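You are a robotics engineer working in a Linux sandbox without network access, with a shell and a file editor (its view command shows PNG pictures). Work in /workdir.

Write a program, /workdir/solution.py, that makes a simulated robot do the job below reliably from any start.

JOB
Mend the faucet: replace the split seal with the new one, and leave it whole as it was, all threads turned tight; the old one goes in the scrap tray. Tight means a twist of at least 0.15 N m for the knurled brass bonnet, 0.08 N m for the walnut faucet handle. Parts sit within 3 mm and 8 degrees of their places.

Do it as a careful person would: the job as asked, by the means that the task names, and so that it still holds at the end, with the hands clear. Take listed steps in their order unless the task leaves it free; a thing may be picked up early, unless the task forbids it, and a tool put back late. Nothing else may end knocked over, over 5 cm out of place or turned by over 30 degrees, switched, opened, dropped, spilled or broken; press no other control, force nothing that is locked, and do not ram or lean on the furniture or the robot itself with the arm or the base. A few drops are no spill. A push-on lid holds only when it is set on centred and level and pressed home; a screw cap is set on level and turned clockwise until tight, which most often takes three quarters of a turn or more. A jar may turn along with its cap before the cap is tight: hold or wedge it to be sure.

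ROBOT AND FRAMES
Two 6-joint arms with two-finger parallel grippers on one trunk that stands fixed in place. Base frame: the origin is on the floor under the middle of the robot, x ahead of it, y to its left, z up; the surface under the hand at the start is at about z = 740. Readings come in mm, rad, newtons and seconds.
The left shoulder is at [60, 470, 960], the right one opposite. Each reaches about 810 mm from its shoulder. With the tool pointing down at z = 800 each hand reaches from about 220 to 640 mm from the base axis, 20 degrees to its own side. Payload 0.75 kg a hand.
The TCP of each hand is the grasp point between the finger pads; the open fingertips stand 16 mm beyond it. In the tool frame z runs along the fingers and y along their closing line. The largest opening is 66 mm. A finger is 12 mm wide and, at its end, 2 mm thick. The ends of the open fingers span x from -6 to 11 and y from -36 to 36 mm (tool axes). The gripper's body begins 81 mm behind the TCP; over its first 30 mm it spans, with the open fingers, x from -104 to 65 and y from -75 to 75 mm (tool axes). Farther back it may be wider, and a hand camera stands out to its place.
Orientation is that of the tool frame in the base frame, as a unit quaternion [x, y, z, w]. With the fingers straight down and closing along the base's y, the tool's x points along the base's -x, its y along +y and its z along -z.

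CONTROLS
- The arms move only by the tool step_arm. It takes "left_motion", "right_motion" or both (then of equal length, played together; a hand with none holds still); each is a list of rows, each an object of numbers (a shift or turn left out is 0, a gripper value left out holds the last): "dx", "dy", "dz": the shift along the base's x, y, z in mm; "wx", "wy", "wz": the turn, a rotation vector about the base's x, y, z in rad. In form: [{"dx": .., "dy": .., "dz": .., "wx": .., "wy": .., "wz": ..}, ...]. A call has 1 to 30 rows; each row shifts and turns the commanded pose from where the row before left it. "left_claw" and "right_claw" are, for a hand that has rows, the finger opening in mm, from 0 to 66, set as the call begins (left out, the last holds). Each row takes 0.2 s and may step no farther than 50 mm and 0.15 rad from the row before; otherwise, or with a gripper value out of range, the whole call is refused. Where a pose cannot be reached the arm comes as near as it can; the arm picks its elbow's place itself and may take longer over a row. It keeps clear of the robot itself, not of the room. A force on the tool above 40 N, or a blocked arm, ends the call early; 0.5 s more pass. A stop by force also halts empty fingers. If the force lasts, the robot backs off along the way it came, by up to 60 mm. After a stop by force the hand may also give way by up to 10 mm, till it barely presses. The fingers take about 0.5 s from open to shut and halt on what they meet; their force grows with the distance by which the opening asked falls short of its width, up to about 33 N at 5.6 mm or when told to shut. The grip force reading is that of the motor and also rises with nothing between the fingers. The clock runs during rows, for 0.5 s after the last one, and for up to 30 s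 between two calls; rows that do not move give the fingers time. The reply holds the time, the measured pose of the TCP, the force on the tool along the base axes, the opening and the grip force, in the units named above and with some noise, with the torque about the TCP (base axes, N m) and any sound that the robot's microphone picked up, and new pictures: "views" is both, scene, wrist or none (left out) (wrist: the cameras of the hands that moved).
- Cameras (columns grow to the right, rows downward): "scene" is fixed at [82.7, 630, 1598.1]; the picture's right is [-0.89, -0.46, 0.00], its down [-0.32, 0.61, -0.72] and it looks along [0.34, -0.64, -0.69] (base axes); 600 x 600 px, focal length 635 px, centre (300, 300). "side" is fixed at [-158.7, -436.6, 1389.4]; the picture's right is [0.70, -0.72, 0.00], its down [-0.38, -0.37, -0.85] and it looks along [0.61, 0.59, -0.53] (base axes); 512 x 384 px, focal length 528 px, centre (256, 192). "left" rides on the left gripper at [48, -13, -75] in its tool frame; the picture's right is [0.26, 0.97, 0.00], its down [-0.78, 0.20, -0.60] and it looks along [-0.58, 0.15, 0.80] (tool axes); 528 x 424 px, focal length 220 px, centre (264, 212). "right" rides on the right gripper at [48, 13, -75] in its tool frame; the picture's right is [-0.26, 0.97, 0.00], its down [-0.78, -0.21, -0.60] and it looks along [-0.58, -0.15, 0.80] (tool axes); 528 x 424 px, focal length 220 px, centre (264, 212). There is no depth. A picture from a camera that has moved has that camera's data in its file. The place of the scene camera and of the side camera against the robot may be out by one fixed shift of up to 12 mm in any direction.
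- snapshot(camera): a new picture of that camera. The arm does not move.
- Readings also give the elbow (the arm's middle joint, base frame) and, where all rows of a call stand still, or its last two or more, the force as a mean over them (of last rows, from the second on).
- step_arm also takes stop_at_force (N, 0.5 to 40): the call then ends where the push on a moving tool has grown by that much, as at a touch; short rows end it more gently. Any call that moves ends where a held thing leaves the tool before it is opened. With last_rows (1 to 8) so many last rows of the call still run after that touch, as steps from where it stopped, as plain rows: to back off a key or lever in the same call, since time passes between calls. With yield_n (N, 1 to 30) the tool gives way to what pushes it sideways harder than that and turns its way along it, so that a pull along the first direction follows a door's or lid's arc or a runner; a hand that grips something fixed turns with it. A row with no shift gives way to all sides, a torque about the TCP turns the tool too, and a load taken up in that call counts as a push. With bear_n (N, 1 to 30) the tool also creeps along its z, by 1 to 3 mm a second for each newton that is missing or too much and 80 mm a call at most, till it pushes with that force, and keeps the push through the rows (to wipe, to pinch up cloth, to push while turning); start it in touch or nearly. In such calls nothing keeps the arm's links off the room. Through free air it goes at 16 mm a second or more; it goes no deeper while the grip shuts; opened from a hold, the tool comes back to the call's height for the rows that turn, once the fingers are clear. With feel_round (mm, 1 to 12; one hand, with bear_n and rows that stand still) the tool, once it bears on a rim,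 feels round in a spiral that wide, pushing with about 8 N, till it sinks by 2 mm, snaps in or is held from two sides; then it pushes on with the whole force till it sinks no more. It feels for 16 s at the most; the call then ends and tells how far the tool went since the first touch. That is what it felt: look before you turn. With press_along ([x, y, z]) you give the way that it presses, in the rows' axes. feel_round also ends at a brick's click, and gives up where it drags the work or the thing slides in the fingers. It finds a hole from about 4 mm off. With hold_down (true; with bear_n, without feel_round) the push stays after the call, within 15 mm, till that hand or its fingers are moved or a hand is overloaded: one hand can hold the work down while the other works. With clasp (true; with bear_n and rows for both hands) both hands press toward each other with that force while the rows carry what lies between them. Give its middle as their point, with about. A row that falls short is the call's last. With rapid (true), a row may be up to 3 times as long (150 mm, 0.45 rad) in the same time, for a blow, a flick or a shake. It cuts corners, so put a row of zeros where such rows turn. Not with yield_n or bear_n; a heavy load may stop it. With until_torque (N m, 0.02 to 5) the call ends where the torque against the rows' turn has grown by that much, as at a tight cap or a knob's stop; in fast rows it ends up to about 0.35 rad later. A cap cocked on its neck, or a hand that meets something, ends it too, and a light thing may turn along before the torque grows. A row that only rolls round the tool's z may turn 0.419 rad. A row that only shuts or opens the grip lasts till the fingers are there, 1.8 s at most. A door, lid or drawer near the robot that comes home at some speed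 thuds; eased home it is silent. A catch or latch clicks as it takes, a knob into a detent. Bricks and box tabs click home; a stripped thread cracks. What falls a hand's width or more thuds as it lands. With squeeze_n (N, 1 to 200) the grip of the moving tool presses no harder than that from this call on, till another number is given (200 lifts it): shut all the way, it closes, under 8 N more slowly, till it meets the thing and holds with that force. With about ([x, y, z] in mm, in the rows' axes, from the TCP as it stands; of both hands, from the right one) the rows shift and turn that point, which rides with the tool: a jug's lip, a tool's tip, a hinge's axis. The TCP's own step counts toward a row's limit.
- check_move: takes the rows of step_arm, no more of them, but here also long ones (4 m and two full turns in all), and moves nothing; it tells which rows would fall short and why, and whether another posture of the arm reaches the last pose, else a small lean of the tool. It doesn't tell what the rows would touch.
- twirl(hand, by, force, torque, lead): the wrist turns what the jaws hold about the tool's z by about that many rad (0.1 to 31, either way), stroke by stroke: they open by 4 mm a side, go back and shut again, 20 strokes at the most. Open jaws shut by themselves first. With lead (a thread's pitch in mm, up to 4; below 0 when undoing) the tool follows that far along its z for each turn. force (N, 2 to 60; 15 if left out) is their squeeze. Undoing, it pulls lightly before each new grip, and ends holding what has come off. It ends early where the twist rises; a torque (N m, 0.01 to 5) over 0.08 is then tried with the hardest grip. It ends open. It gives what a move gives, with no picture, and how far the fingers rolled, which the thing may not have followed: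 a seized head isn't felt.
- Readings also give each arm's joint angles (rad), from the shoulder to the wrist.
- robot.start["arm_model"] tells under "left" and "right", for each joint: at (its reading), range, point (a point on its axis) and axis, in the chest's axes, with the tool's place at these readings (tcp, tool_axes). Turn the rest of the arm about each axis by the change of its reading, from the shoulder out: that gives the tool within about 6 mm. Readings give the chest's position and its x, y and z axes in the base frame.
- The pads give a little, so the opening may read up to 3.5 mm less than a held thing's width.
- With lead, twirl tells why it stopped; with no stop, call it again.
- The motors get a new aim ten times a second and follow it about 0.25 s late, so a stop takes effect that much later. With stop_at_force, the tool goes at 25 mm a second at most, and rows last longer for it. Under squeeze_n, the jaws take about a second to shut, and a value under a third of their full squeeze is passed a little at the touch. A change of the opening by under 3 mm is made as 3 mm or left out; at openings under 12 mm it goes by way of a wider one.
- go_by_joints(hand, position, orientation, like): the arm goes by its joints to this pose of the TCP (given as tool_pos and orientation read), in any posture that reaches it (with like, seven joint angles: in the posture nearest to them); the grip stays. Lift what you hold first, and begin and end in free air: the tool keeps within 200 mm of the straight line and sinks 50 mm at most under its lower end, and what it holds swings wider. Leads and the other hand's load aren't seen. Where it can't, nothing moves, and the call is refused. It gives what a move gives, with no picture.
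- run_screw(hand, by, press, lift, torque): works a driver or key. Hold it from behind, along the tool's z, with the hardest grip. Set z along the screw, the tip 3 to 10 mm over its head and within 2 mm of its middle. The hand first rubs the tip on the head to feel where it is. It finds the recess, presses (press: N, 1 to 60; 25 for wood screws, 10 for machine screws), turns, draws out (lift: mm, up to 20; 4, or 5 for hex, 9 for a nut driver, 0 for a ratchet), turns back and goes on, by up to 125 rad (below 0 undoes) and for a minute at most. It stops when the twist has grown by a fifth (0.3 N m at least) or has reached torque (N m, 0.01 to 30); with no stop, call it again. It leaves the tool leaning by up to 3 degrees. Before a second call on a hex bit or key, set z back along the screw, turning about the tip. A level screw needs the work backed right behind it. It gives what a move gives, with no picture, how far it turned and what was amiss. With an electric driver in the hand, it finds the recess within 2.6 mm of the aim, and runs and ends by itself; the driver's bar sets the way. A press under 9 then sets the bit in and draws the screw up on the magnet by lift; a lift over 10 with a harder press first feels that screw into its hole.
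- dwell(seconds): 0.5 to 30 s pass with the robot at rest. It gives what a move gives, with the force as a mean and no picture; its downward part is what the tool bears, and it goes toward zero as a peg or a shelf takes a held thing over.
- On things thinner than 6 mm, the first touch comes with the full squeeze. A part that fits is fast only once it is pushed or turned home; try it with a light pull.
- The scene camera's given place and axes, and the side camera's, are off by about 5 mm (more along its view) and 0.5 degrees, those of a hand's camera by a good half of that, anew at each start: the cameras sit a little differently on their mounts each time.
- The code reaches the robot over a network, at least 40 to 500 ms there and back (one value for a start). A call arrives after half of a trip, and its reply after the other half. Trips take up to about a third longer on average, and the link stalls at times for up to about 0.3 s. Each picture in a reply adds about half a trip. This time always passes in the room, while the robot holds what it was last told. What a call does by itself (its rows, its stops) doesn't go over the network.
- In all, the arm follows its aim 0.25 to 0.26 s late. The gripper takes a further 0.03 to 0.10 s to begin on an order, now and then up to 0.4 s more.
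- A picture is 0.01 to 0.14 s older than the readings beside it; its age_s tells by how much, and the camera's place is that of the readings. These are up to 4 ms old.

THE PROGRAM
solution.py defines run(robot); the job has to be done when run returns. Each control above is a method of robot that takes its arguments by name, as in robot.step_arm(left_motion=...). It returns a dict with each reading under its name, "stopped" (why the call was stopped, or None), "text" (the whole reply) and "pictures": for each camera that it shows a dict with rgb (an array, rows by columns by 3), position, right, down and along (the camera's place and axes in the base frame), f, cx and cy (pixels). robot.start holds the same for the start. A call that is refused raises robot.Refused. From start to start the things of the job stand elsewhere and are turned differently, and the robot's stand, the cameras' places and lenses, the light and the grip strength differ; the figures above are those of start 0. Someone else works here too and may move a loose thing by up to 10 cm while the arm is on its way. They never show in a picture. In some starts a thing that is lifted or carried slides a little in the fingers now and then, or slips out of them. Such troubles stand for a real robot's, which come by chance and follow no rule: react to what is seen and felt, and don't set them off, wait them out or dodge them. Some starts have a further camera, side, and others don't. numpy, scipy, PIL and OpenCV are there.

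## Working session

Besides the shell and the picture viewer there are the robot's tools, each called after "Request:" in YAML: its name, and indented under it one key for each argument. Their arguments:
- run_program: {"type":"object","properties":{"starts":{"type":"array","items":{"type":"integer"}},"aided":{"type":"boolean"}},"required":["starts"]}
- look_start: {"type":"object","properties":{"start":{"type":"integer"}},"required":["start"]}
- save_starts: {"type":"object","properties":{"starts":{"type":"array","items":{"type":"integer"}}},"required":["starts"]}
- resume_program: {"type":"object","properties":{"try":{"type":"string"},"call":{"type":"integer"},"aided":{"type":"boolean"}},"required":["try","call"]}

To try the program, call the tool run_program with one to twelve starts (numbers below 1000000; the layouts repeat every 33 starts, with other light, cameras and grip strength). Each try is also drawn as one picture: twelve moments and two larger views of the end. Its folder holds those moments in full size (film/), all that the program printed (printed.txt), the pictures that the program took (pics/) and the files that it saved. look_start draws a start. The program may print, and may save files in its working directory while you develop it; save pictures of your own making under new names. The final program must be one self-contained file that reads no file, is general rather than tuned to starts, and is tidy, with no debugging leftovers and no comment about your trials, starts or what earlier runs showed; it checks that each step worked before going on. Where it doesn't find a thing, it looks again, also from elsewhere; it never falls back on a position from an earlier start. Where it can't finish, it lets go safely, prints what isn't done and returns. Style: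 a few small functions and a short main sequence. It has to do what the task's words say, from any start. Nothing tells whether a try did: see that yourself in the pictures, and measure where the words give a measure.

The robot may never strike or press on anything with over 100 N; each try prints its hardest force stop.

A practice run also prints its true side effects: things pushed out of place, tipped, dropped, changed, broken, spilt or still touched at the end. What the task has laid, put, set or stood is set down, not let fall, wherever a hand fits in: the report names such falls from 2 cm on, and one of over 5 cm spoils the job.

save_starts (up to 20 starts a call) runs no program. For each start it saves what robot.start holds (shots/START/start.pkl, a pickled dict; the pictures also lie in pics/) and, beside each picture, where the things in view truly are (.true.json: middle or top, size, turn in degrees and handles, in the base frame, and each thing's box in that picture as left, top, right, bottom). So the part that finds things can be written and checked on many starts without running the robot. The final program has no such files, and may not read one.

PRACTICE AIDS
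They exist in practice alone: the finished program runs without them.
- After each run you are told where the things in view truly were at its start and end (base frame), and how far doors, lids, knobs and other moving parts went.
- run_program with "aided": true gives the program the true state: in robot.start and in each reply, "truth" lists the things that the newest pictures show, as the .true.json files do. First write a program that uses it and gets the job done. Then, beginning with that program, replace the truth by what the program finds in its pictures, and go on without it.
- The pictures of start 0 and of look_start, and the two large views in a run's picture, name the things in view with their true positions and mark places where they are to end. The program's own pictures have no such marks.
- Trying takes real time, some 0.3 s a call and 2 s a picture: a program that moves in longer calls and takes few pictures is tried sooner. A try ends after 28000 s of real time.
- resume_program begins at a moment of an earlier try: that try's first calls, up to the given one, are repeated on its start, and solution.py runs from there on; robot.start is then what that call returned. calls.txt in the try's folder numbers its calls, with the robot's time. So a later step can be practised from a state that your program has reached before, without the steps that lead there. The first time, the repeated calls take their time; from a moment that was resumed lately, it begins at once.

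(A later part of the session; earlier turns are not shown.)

View /workdir/v/m0.png

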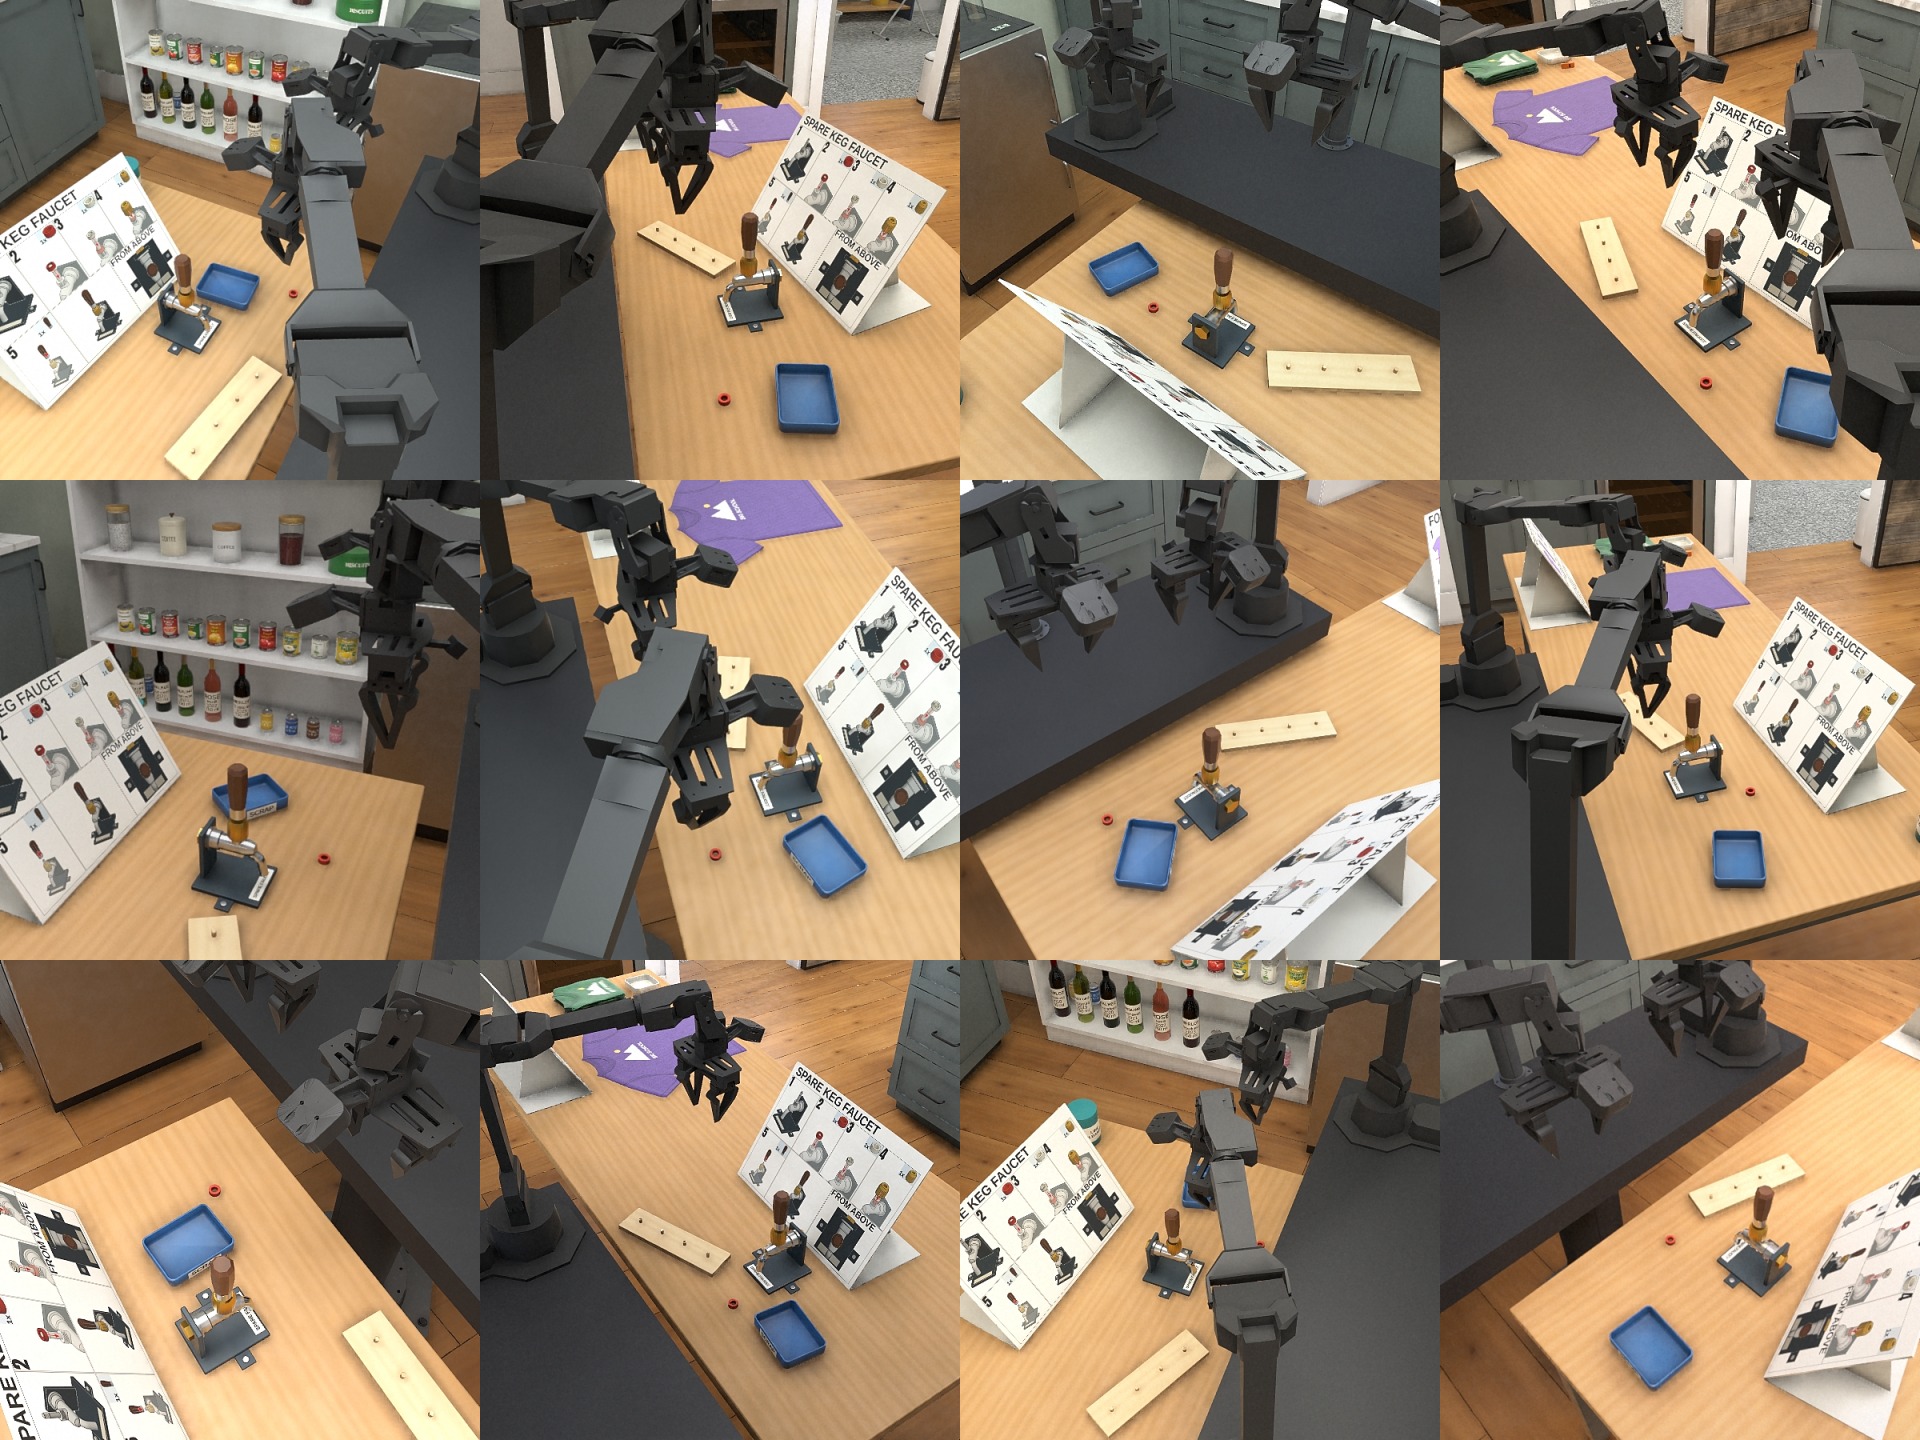

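```bash
cd /workdir; python3 -c "
import cv2,numpy as np
a=cv2.imread('shots/1/pics/000_scene.png')[130:430,330:600]
b=cv2.imread('shots/9/pics/000_scene.png')[100:400,300:570]
cv2.imwrite('v/a.png',cv2.resize(np.hstack([a,b]),None,fx=3.5,fy=3.5,interpolation=cv2.INTER_CUBIC))
ims=[cv2.imread(f'shots/{i}/pics/000_left.png') for i in range(12)]
m=np.vstack([np.hstack(ims[r*4:r*4+4]) for r in range(3)])
cv2.imwrite('v/b.png',m)
"
```

```text
(no output)
```

View /workdir/v/a.png

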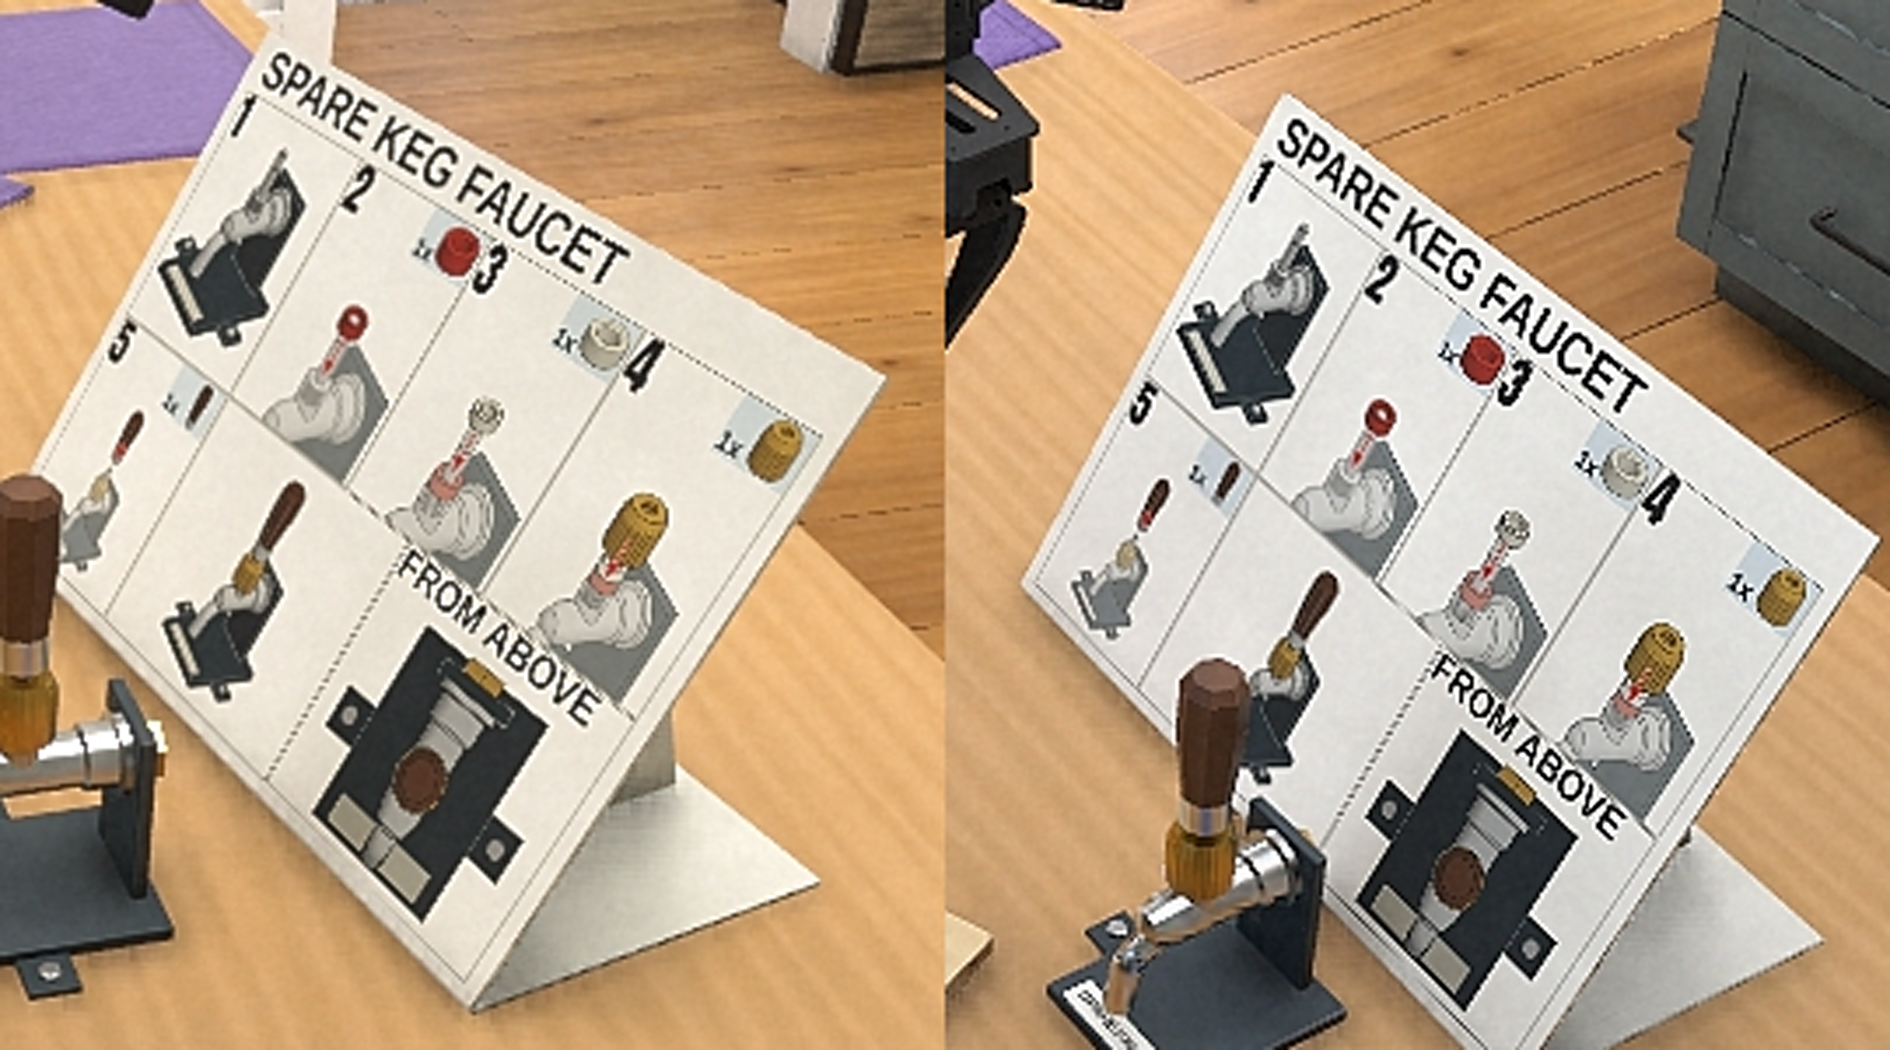

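View /workdir/v/b.png

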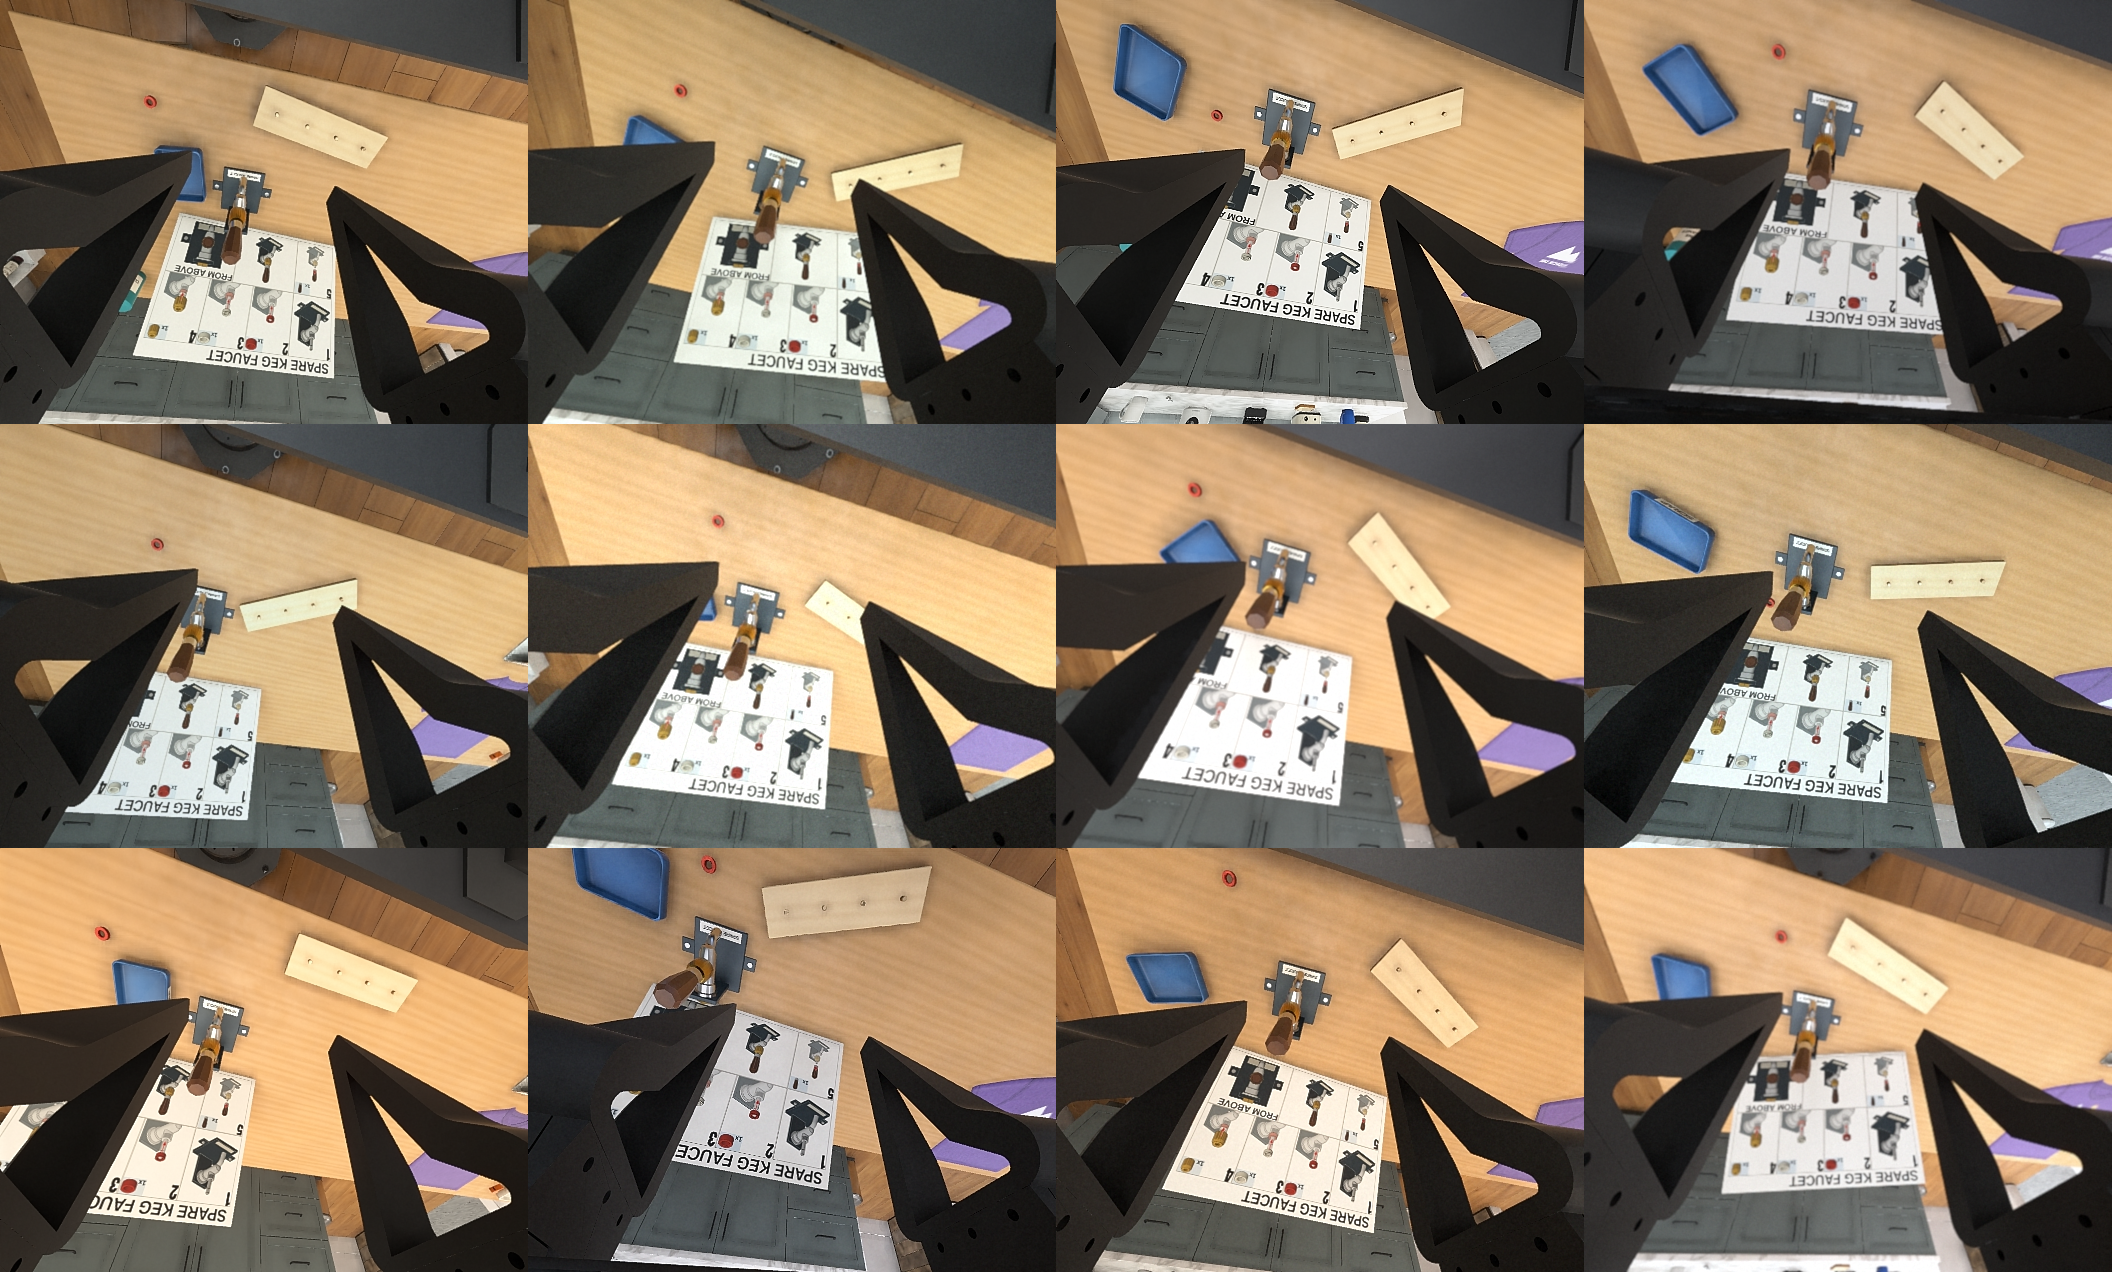

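```bash
cd /workdir; mkdir -p dev; cat > dev/base.py <<'EOF'
import numpy as np, pickle, cv2
from scipy.spatial.transform import Rotation as Rot

DOWN = np.array([[-1.,0,0],[0,1,0],[0,0,-1]])
LOG=[]
def log(tag, r):
    LOG.append((tag,r))
    pickle.dump(LOG,open('log.pkl','wb'))
    f=lambda k: np.round(r[k],2).tolist() if k in r else None
    e=(Rot.from_quat(r['left_orientation'])*Rot.from_matrix(DOWN).inv()).as_rotvec(degrees=True)
    print(tag,'t',r['time_s'],'p',f('left_tool_pos'),'rot',np.round(e,1),'F',f('left_ft_force'),'T',f('left_wrist_torque'),'w',f('left_width'),'g',f('left_grasp_force'),'stop',r['stopped'])
def rz(a): return Rot.from_euler('z',a,degrees=True).as_matrix()
def ry(a): return Rot.from_euler('y',a,degrees=True).as_matrix()
def rx(a): return Rot.from_euler('x',a,degrees=True).as_matrix()
class Arm:
    def __init__(s,robot):
        s.robot=robot; s.r=robot.start
        s.p=np.array(s.r['left_tool_pos']); s.R=Rot.from_quat(s.r['left_orientation']).as_matrix()
    def go(s,p,R=None,tag='go',step=30,still=1,**kw):
        R=s.R if R is None else R
        d=np.array(p,float)-s.p; w=Rot.from_matrix(R@s.R.T).as_rotvec()
        n=int(max(1,np.ceil(np.linalg.norm(d)/step),np.ceil(np.linalg.norm(w)/.14)))
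        rows=[dict(zip(['dx','dy','dz','wx','wy','wz'],map(float,np.r_[d,w]/n)))]*n+[{'dx':0.}]*still
        s.r=s.robot.step_arm(left_motion=rows,**kw); s.p=np.array(p,float); s.R=R
        log(tag+' cmd %s'%np.round(s.p,1),s.r); return s.r
EOF
cat > dev/e1.py <<'EOF'
def run(robot):
    a=Arm(robot); log('start',robot.start)
    print(robot.start.get('truth'))
    T={t['name']:t for t in robot.start['truth']} if isinstance(robot.start['truth'],list) else robot.start['truth']
    x,y,_=T['walnut faucet handle']['centre']
    r=a.go([x-100,y,1050],DOWN,views='both'); print(r['text']); print(r.keys())
    a.go([x-100,y,1050],DOWN)
    a.go([x-100,y,1050],DOWN)
    a.go([x-99,y,1050],DOWN)
    a.go([x-98,y,1050],DOWN)
    a.go([x-97,y,1050],DOWN)
    a.go([x-96,y,1050],DOWN)
    a.go([x-95,y,1050],DOWN)
    a.go([x-96,y,1050],DOWN)
    a.go([x-97,y,1050],DOWN)
    a.go([x-98,y,1050],DOWN)
    a.go([x-99,y,1050],DOWN)
    a.go([x-100,y,1050],DOWN)
    a.go([x-60,y,900],DOWN,views='wrist')
    a.go([x-60,y,860],DOWN,views='wrist')
    a.go([x-60,y,1000],DOWN,views='wrist')
    a.go([x,y,1000],DOWN,views='both')
    a.go([x,y,1000],rz(-45)@DOWN,views='both')
    a.go([x,y,1000],rz(-90)@DOWN,views='both')
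    a.go([x,y,1000],rz(45)@DOWN,views='both')
    a.go([x,y,1000],rz(90)@DOWN,views='both')
    a.go([x,y,1000],DOWN,views='wrist',left_claw=0)
    a.go([x,y,1000],DOWN,views='wrist',left_claw=20)
    a.go([x,y,1000],DOWN,views='wrist',left_claw=40)
    a.go([x,y,970],DOWN,views='wrist',left_claw=66)
    a.go([x,y,935],DOWN,views='both')
EOF
cat dev/base.py dev/e1.py > solution.py
```

```text
(no output)
```

Request:
run_program:
  starts: [0]
  aided: true

```text
start 0: the program ran to its end; ended at 40 s after 26 calls; force stops 0; side effects: none; picture: runs/003_start0/film.png
truly, at the start (base frame, mm): new seal middle [318.0, -73.0, 744.0], turned 6.0 degrees; knurled brass bonnet middle [470.0, 110.0, 845.0], turned -90.0 degrees; walnut faucet handle middle [470.0, 110.0, 908.0], turned -90.0 degrees; scrap top [451.0, -19.0, 744.0], turned 6.0 degrees; peg board middle [311.0, 241.0, 751.0], turned -100.0 degrees; scrap tray middle [451.0, -19.0, 753.0], turned 6.0 degrees
truly, at the end (base frame, mm): new seal middle [318.0, -73.0, 744.0], turned 6.0 degrees; knurled brass bonnet middle [470.0, 110.0, 845.0], turned -90.0 degrees; walnut faucet handle middle [470.0, 110.0, 908.0], turned -90.0 degrees; scrap top [451.0, -19.0, 744.0], turned 6.0 degrees; scrap tray middle [451.0, -19.0, 753.0], turned 6.0 degrees; leaflet middle [679.0, 167.0, 873.0], turned -95.0 degrees; peg board middle [311.0, 241.0, 751.0], turned -100.0 degrees
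.1 0.3 0. ] F [-1.6, 0.6, 1.4] T [0.01, -0.09, 0.03] w 65.9 g 0.1 stop None
go cmd [ 373.  110. 1050.] t 11.3 p [372.9, 110.5, 1049.8] rot [0.1 0.3 0. ] F [0.9, -0.9, 2.2] T [0.09, -0.03, 0.01] w 65.9 g 0.0 stop None
go cmd [ 372.  110. 1050.] t 12.3 p [372.9, 110.5, 1049.8] rot [0.1 0.3 0. ] F [3.9, -3.9, 3.1] T [0.16, 0.0, 0.0] w 65.9 g 0.1 stop None
go cmd [ 371.  110. 1050.] t 13.3 p [372.2, 111.2, 1047.6] rot [0.3 0.5 0. ] F [6.2, -8.4, 5.8] T [0.31, 0.13, 0.01] w 65.9 g 0.0 stop None
go cmd [ 370.  110. 1050.] t 14.4 p [372.1, 111.3, 1047.0] rot [0.5 0.6 0. ] F [7.8, -9.0, 6.6] T [0.27, 0.15, -0.05] w 65.9 g 0.0 stop None
go cmd [410. 110. 900.] t 16.5 p [407.9, 111.0, 903.4] rot [-0.2  0.   0. ] F [-0.7, 0.8, 4.1] T [0.2, 0.09, 0.01] w 65.9 g 0.0 stop None
go cmd [410. 110. 860.] t 17.8 p [408.5, 111.4, 862.7] rot [-0.1  0.1 -0.1] F [-1.7, -0.2, 4.6] T [0.27, 0.13, 0.02] w 65.9 g 0.0 stop None
go cmd [ 410.  110. 1000.] t 19.7 p [409.1, 110.7, 986.2] rot [ 0.9  1.1 -0.1] F [0.4, -2.0, -5.6] T [-0.21, -0.27, -0.01] w 65.9 g 0.1 stop None
go cmd [ 470.  110. 1000.] t 21.0 p [469.7, 112.4, 998.7] rot [-0.1  0.1  0.2] F [-16.9, 15.7, -6.1] T [-0.15, -0.29, 0.05] w 65.9 g 0.1 stop None
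go cmd [ 470.  110. 1000.] t 23.1 p [468.2, 109.9, 998.4] rot [ -0.8   1.1 -44.8] F [-18.1, 15.2, -6.8] T [-0.17, -0.28, 0.02] w 65.9 g 0.0 stop None
go cmd [ 470.  110. 1000.] t 25.3 p [468.3, 110.2, 998.8] rot [ -1.1   1.1 -89.8] F [-12.2, 11.0, -4.0] T [-0.21, -0.06, -0.03] w 65.9 g 0.1 stop None
go cmd [ 470.  110. 1000.] t 29.7 p [470.4, 110.8, 986.5] rot [ 1.5  0.5 44.8] F [-4.5, 3.2, -5.8] T [-0.32, -0.17, -0.06] w 65.9 g 0.1 stop None
go cmd [ 470.  110. 1000.] t 31.8 p [470.1, 111.6, 993.8] rot [ 1.7 -0.9 89.6] F [-12.0, 10.0, -6.4] T [-0.28, -0.2, -0.05] w 65.9 g 0.1 stop None
go cmd [ 470.  110. 1000.] t 35.2 p [468.9, 109.3, 984.8] rot [0.7 1.4 0. ] F [14.1, -12.2, 1.4] T [0.24, 0.17, 0.04] w 0.0 g 26.0 stop None
go cmd [ 470.  110. 1000.] t 36.5 p [469.1, 109.1, 984.7] rot [0.6 1.3 0. ] F [20.5, -18.9, 3.4] T [0.2, 0.28, -0.02] w 19.9 g 0.1 stop None
go cmd [ 470.  110. 1000.] t 37.8 p [469.2, 109.5, 987.4] rot [0.7 1.1 0. ] F [-4.1, 3.7, -6.2] T [-0.25, -0.19, 0.0] w 40.1 g 0.1 stop None
go cmd [470. 110. 970.] t 38.9 p [468.3, 109.9, 955.2] rot [0.8 1.5 0. ] F [21.7, -20.1, 3.9] T [0.14, 0.29, 0.01] w 65.9 g 0.0 stop None
go cmd [470. 110. 935.] t 40.2 p [467.3, 110.5, 921.1] rot [0.8 1.4 0. ] F [19.6, -16.9, 0.5] T [0.16, 0.29, 0.01] w 65.9 g 0.0 stop None
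```

```bash
cd /workdir; ls runs/003_start0 runs/003_start0/*/; cat runs/003_start0/printed.txt | cut -c1-1500; head -c 1500 runs/003_start0/calls.txt
```

```text
runs/003_start0:
calls.txt
film
film.png
log.pkl
pics
printed.txt
solution.py

runs/003_start0/film/:
00_0s.png
01_2s.png
02_7s.png
03_12s.png
04_18s.png
05_21s.png
06_25s.png
07_30s.png
08_32s.png
09_38s.png
10_40s.png
11_40s.png

runs/003_start0/pics/:
000_left.json
000_left.png
000_right.json
000_right.png
000_scene.json
000_scene.png
000_side.json
000_side.png
001_left.json
001_left.png
001_scene.json
001_scene.png
016_left.json
016_left.png
017_left.json
017_left.png
019_left.json
019_left.png
020_left.json
020_left.png
020_scene.json
020_scene.png
021_left.json
021_left.png
021_scene.json
021_scene.png
022_left.json
022_left.png
022_scene.json
022_scene.png
023_left.json
023_left.png
023_scene.json
023_scene.png
024_left.json
024_left.png
024_scene.json
024_scene.png
025_left.json
025_left.png
026_left.json
026_left.png
027_left.json
027_left.png
029_left.json
029_left.png
030_left.json
030_left.png
030_scene.json
030_scene.png
start t 0.0 p [259.0, 130.0, 1099.7] rot [ 0.7  0.3 -0.1] F [0.0, 0.0, -0.5] T [0.02, 0.01, -0.03] w 65.9 g 0.1 stop None
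[{'name': 'new seal', 'centre': [318.0, -73.0, 744.0], 'size': [20.0, 20.0, 9.0], 'yaw': 6.0, 'tilt': 0, 'foot_top_z': [740.0, 749.0]}, {'name': 'knurled brass bonnet', 'centre': [470.0, 110.0, 845.0], 'size': [32.0, 32.0, 31.0], 'yaw': -90.0, 'tilt': 0, 'foot_top_z': [830.0, 861.0]}, {'name': 'walnut faucet handle', 'centre': [470.0, 110.0, 908.0], 'size': [31.0, 31.0, 84.0], 'yaw': -90.0, 'tilt': 0, 'foot_top_z': [866.0, 950.0]}, {'name': 'scrap', 'top': [451.0, -19.0, 744.0], 'size': [114.0, 84.0], 'yaw': 6.0}, {'name': 'peg board', 'centre': [311.0, 241.0, 751.0], 'size': [250.0, 70.0, 22.0], 'yaw': -100.0, 'tilt': 0, 'foot_top_z': [740.0, 762.0]}, {'name': 'scrap tray', 'centre': [451.0, -19.0, 753.0], 'size': [120.0, 90.0, 26.0], 'yaw': 6.0, 'tilt': 0, 'foot_top_z': [740.0, 766.0]}]
go cmd [ 370.  110. 1050.] t 1.8 p [367.4, 112.6, 1049.3] rot [0.5 0.5 0.1] F [-10.4, 10.9, -5.3] T [0.25, 0.04, 0.08] w 65.9 g 0.1 stop None
time_s: 1.8
left_tool_pos: [367.4, 112.6, 1049.3]
left_orientation: [-0.001, 1.0, 0.004, -0.004]
left_ft_force: [-10.4, 10.9, -5.3]
left_wrist_torque: [0.25, 0.04, 0.08]
left_width: 65.9
left_grasp_force: 0.1
left_joint angles: [0.86, 0.417, 0.0, 1.025, 0.002, 1.712, 0.86]
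left_elbow: [175.0, 337.0, 1210.1]
right_tool_pos: [268.5, -105.1, 1099.0]
right_orientation: [-0.003, 1.0, -0.007, -0.004]
right_ft_force: [-1.9, -4.0, -1.9]
right_wrist_torque: [0.03, 0.14, 0.03]
right_width: 65.9
right_grasp_force: 0.1
right_joint angles: [1.051, 0.244, 0.0, 1.119, 0.002, 1.796, 1.045]
right_elbow: [125.0, -357.1, 1236.9]
left joints allow a turn about the tool's z of: [3.84, -2.094]
chest position: [-0.0, -0.1, 960.0]
chest axes: [[1.0, 0.0, 0.0], [0.0, 1.0, 0.0], [0.0, 0.0, 1.0]]
dict_keys(['stopped', 'text', 'time_s', 'left_tool_pos', 'left_orientation', 'left_ft_force', 'left_wrist_torque', 'left_width', 'left_grasp_force', 'left_joint angles', 'left_elbow', 'right_tool_pos', 'right_orientation', 'right_ft_force', 'right_wrist_torque', 'right_width', 'right_grasp_force', 'right_joint angles', 'right_elbow', "left joints allow a turn about the tool's z of", 'chest position', 'chest axes', 'truth', 'pictures'])
go cmd [ 370.  110. 1050.] t 3.0 p [367.4, 112.6, 1049.4] rot [0.5 0.5 0.1] F [-10.4, 12.1, -4.9] T [0.18, 0.07, 0.08] w 65.9 g 0.0 stop None
go cmd [ 370.  110. 1050.] t 4.0 p [367.4, 112.6, 1049.4] rot [0.5 0.5 0.1] F [-9.8, 11.6, -4.9] T [0.19, 0.06, 0.02] w 65.9 g 0.2 stop None
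go cmd [ 371.  110. 1050.] t 5.0 p [369.2, 110.6, 1049.5] rot [0.1 0.3 0. ] F [-8.6, 9.0, -4.5] T [-0.13, -0.22, 0.03] w 65.9 g 0.0 stop None
go cmd [ 372.  110. 1050.] t 6.1 p [369.7, 111.1, 1049.5] rot [0.1 0.3 0. ] F [-11.3, 11.3, -6.4] T [-0.14, -0.25, 0.06] w 65.9 g 0.2 stop None
go cmd [ 373.  110. 1050.] t 7.1 p [370.6, 110.6, 1049.6] rot [0.2 0.3 0. ] F [-11.5, 12.5, -7.2] T [-0.17, -0.26, 0.03] w 65.9 g 0.1 stop None
go cmd [ 374.  110. 1050.] t 8.1 p [371.3, 110.2, 1049.7] rot [0.2 0.3 0. ] F [-11.2, 13.5, -7.3] T [-0.2, -0.27, 0.06] w 65.9 g 0.2 stop None
go cmd [ 375.  110. 1050.] t 9.2 p [372.8, 110.4, 1049.8] rot [0.1 0.3 0. ] F [-9.2, 10.4, -6.7] T [-0.13, -0.24, 0.03] w 65.9 g 0.1 stop None
go cmd [ 374.  110. 1050.] t 10.2 p [372.9, 110.5, 1049.8] rot [0.1 0.3 0. ] F [-1.6, 0.6, 1.4] T [0.01, -0.09, 0.03] w 65.9 g 0.1 stop None
go cmd [ 373.  110. 1050.] t 11.3 p [372.9, 110.5, 1049.8] rot [0.1 0.3 0. ] F [0.9, -0.9, 2.2] T [0.09, -0.03, 0.01] w 65.9 g 0.0 stop None
go cmd [ 372.  110. 1050.] t 12.3 p [372.9, 110.5, 1049.8] rot [0.1 0.3 0. ] F [3.9, -3.9, 3.1] T [0.16, 0.0, 0.0] w 65.9 g 0.1 stop None
go cmd [ 371.  110. 1050.] t 13.3 p [372.2, 111.2, 1047.6] rot [0.3 0.5 0. ] F [6.2, -8.4, 5.8] T [0.31, 0.13, 0.01] w 65.9 g 0.0 stop None
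go cmd [ 370.  110. 1050.] t 14.4 p [372.1, 111.3, 1047.0] rot [0.5 0.6 0. ] F [7.8, -9.0, 6.6] T [0.27, 0.15, -0.05] w 65.9 g 0.0 stop None
go cmd [410. 110. 900.] t 16.5 p [407.9, 111.0, 903.4] rot [-0.2  0.   0. ] F [-0.7, 0.8, 4.1] T [0.2, 0.09, 0.01] w 65.9 g 0.0 stop None
go cmd [410. 110. 860.] t 17.8 p [408.5, 111.4, 862.7] rot [-0.1  0.1 -0.1] F [-1.7, -0.2, 4.6] T [0.27, 0.13, 0.02] w 65.9 g 0.0 stop None
go cmd [ 410.  110. 1000.] t 19.7 p [409.1, 110.7, 986.2] rot [ 0.9  1.1 -0.1] F [0.4, -2.0, -5.6] T [-0.21, -0.27, -0.01] w 65.9 g 0.1 stop None
go cmd [ 470.  110. 1000.] t 21.0 p [469.7, 112.4, 998.7] rot [-0.1  0.1  0.2] F [-16.9, 15.7, -6.1] T [-0.15, -0.29, 0.05] w 65.9 g 0.1 stop None
go cmd [ 470.  110. 1000.] t 23.1 p [468.2, 109.9, 998.4] rot [ -0.8   1.1 -44.8] F [-18.1, 15.2, -6.8] T [-0.17, -0.28, 0.02] w 65.9 g 0.0 stop None
go cmd [ 470.  110. 1000.] t 25.3 p [468.3, 110.2, 998.8] rot [ -1.1   1.1 -89.8] F [-12.2, 11.0, -4.0] T [-0.21, -0.06, -0.03] w 65.9 g 0.1 stop None
go cmd [ 470.  110. 1000.] t 29.7 p [470.4, 110.8, 986.5] rot [ 1.5  0.5 44.8] F [-4.5, 3.2, -5.8] T [-0.32, -0.17, -0.06] w 65.9 g 0.1 stop None
go cmd [ 470.  110. 1000.] t 31.8 p [470.1, 111.6, 993.8] rot [ 1.7 -0.9 89.6] F [-12.0, 10.0, -6.4] T [-0.28, -0.2, -0.05] w 65.9 g 0.1 stop None
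go cmd [ 470.  110. 1000.] t 35.2 p [468.9, 109.3, 984.8] rot [0.7 1.4 0. ] F [14.1, -12.2, 1.4] T [0.24, 0.17, 0.04] w 0.0 g 26.0 stop None
go cmd [ 470.  110. 1000.] t 36.5 p [469.1, 109.1, 984.7] rot [0.6 1.3 0. ] F [20.5, -18.9, 3.4] T [0.2, 0.28, -0.02] w 19.9 g 0.1 stop None
go cmd [ 470.  110. 1000.] t 37.8 p [469.2, 109.5, 987.4] rot [0.7 1.1 0. ] F [-4.1, 3.7, -6.2] T [-0.25, -0.19, 0.0] w 40.1 g 0.1 stop None
go cmd [470. 110. 970.] t 38.9 p [468.3, 109.9, 955.2] rot [0.8 1.5 0. ] F [21.7, -20.1, 3.9] T [0.14, 0.29, 0.01] w 65.9 g 0.0 stop None
go cmd [470. 110. 935.] t 40.2 p [467.3, 110.5, 921.1] rot [0.8 1.4 0. ] F [19.6, -16.9, 0.5] T [0.16, 0.29, 0.01] w 65.9 g 0.0 stop None
1 1.8 s step_arm
2 3.0 s step_arm
3 4.0 s step_arm
4 5.0 s step_arm
5 6.1 s step_arm
6 7.1 s step_arm
7 8.1 s step_arm
8 9.2 s step_arm
9 10.2 s step_arm
10 11.3 s step_arm
11 12.3 s step_arm
12 13.3 s step_arm
13 14.4 s step_arm
14 16.5 s step_arm
15 17.8 s step_arm
16 19.7 s step_arm
17 21.0 s step_arm
18 23.1 s step_arm
19 25.3 s step_arm
20 29.7 s step_arm
21 31.8 s step_arm
22 35.2 s step_arm
23 36.5 s step_arm
24 37.8 s step_arm
25 38.9 s step_arm
26 40.2 s step_arm
```

View /workdir/runs/003_start0/film.png

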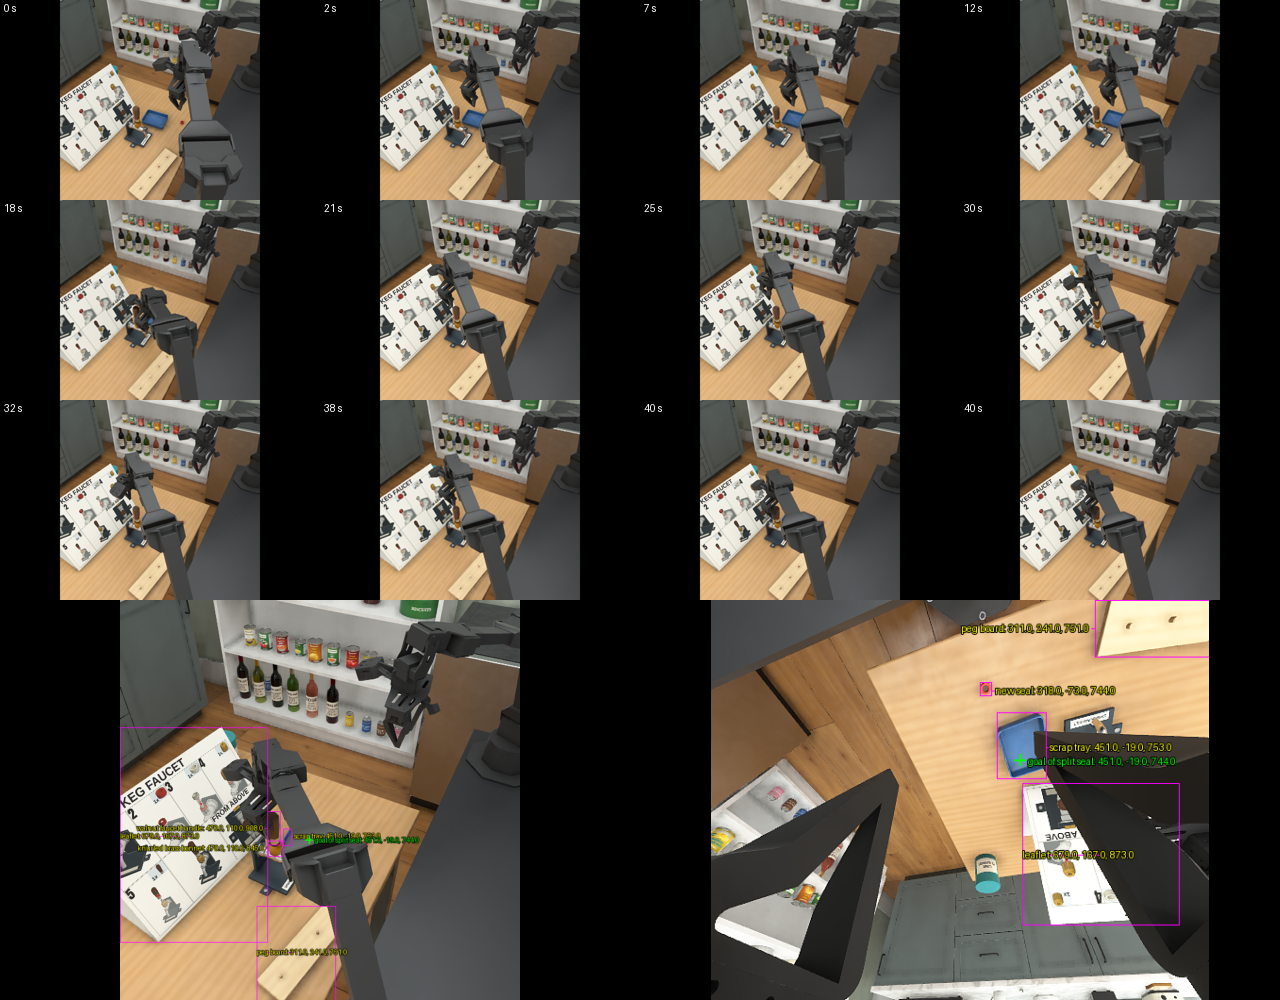

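```bash
cd /workdir; cat > dev/mont.py <<'EOF'
import sys,cv2,numpy as np,glob,os
def mont(files,out,cols=3,scale=1.0,crop=None):
    ims=[]
    for f in files:
        im=cv2.imread(f) if isinstance(f,str) else f
        if crop: im=im[crop[1]:crop[3],crop[0]:crop[2]]
        im=cv2.resize(im,None,fx=scale,fy=scale,interpolation=cv2.INTER_CUBIC if scale>1 else cv2.INTER_AREA)
        if isinstance(f,str): cv2.putText(im,os.path.basename(f)[:-4],(3,14),0,.5,(0,255,0),1)
        ims.append(im)
    h=max(i.shape[0] for i in ims); w=max(i.shape[1] for i in ims)
    ims=[cv2.copyMakeBorder(i,0,h-i.shape[0],0,w-i.shape[1],0) for i in ims]
    while len(ims)%cols: ims.append(ims[0]*0)
    cv2.imwrite(out,np.vstack([np.hstack(ims[r:r+cols]) for r in range(0,len(ims),cols)]))
if __name__=='__main__':
    import argparse
    p=argparse.ArgumentParser(); p.add_argument('files',nargs='+'); p.add_argument('-o',default='v/a.png'); p.add_argument('-c',type=int,default=3); p.add_argument('-s',type=float,default=1); p.add_argument('--crop',type=int,nargs=4)
    a=p.parse_args(); mont(a.files,a.o,a.c,a.s,a.crop)
EOF
python3 dev/mont.py runs/003_start0/pics/0{16,17,19,20,21,23,24,25,26,27,29,30}_left.png -c 3
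```

```text
(no output)
```

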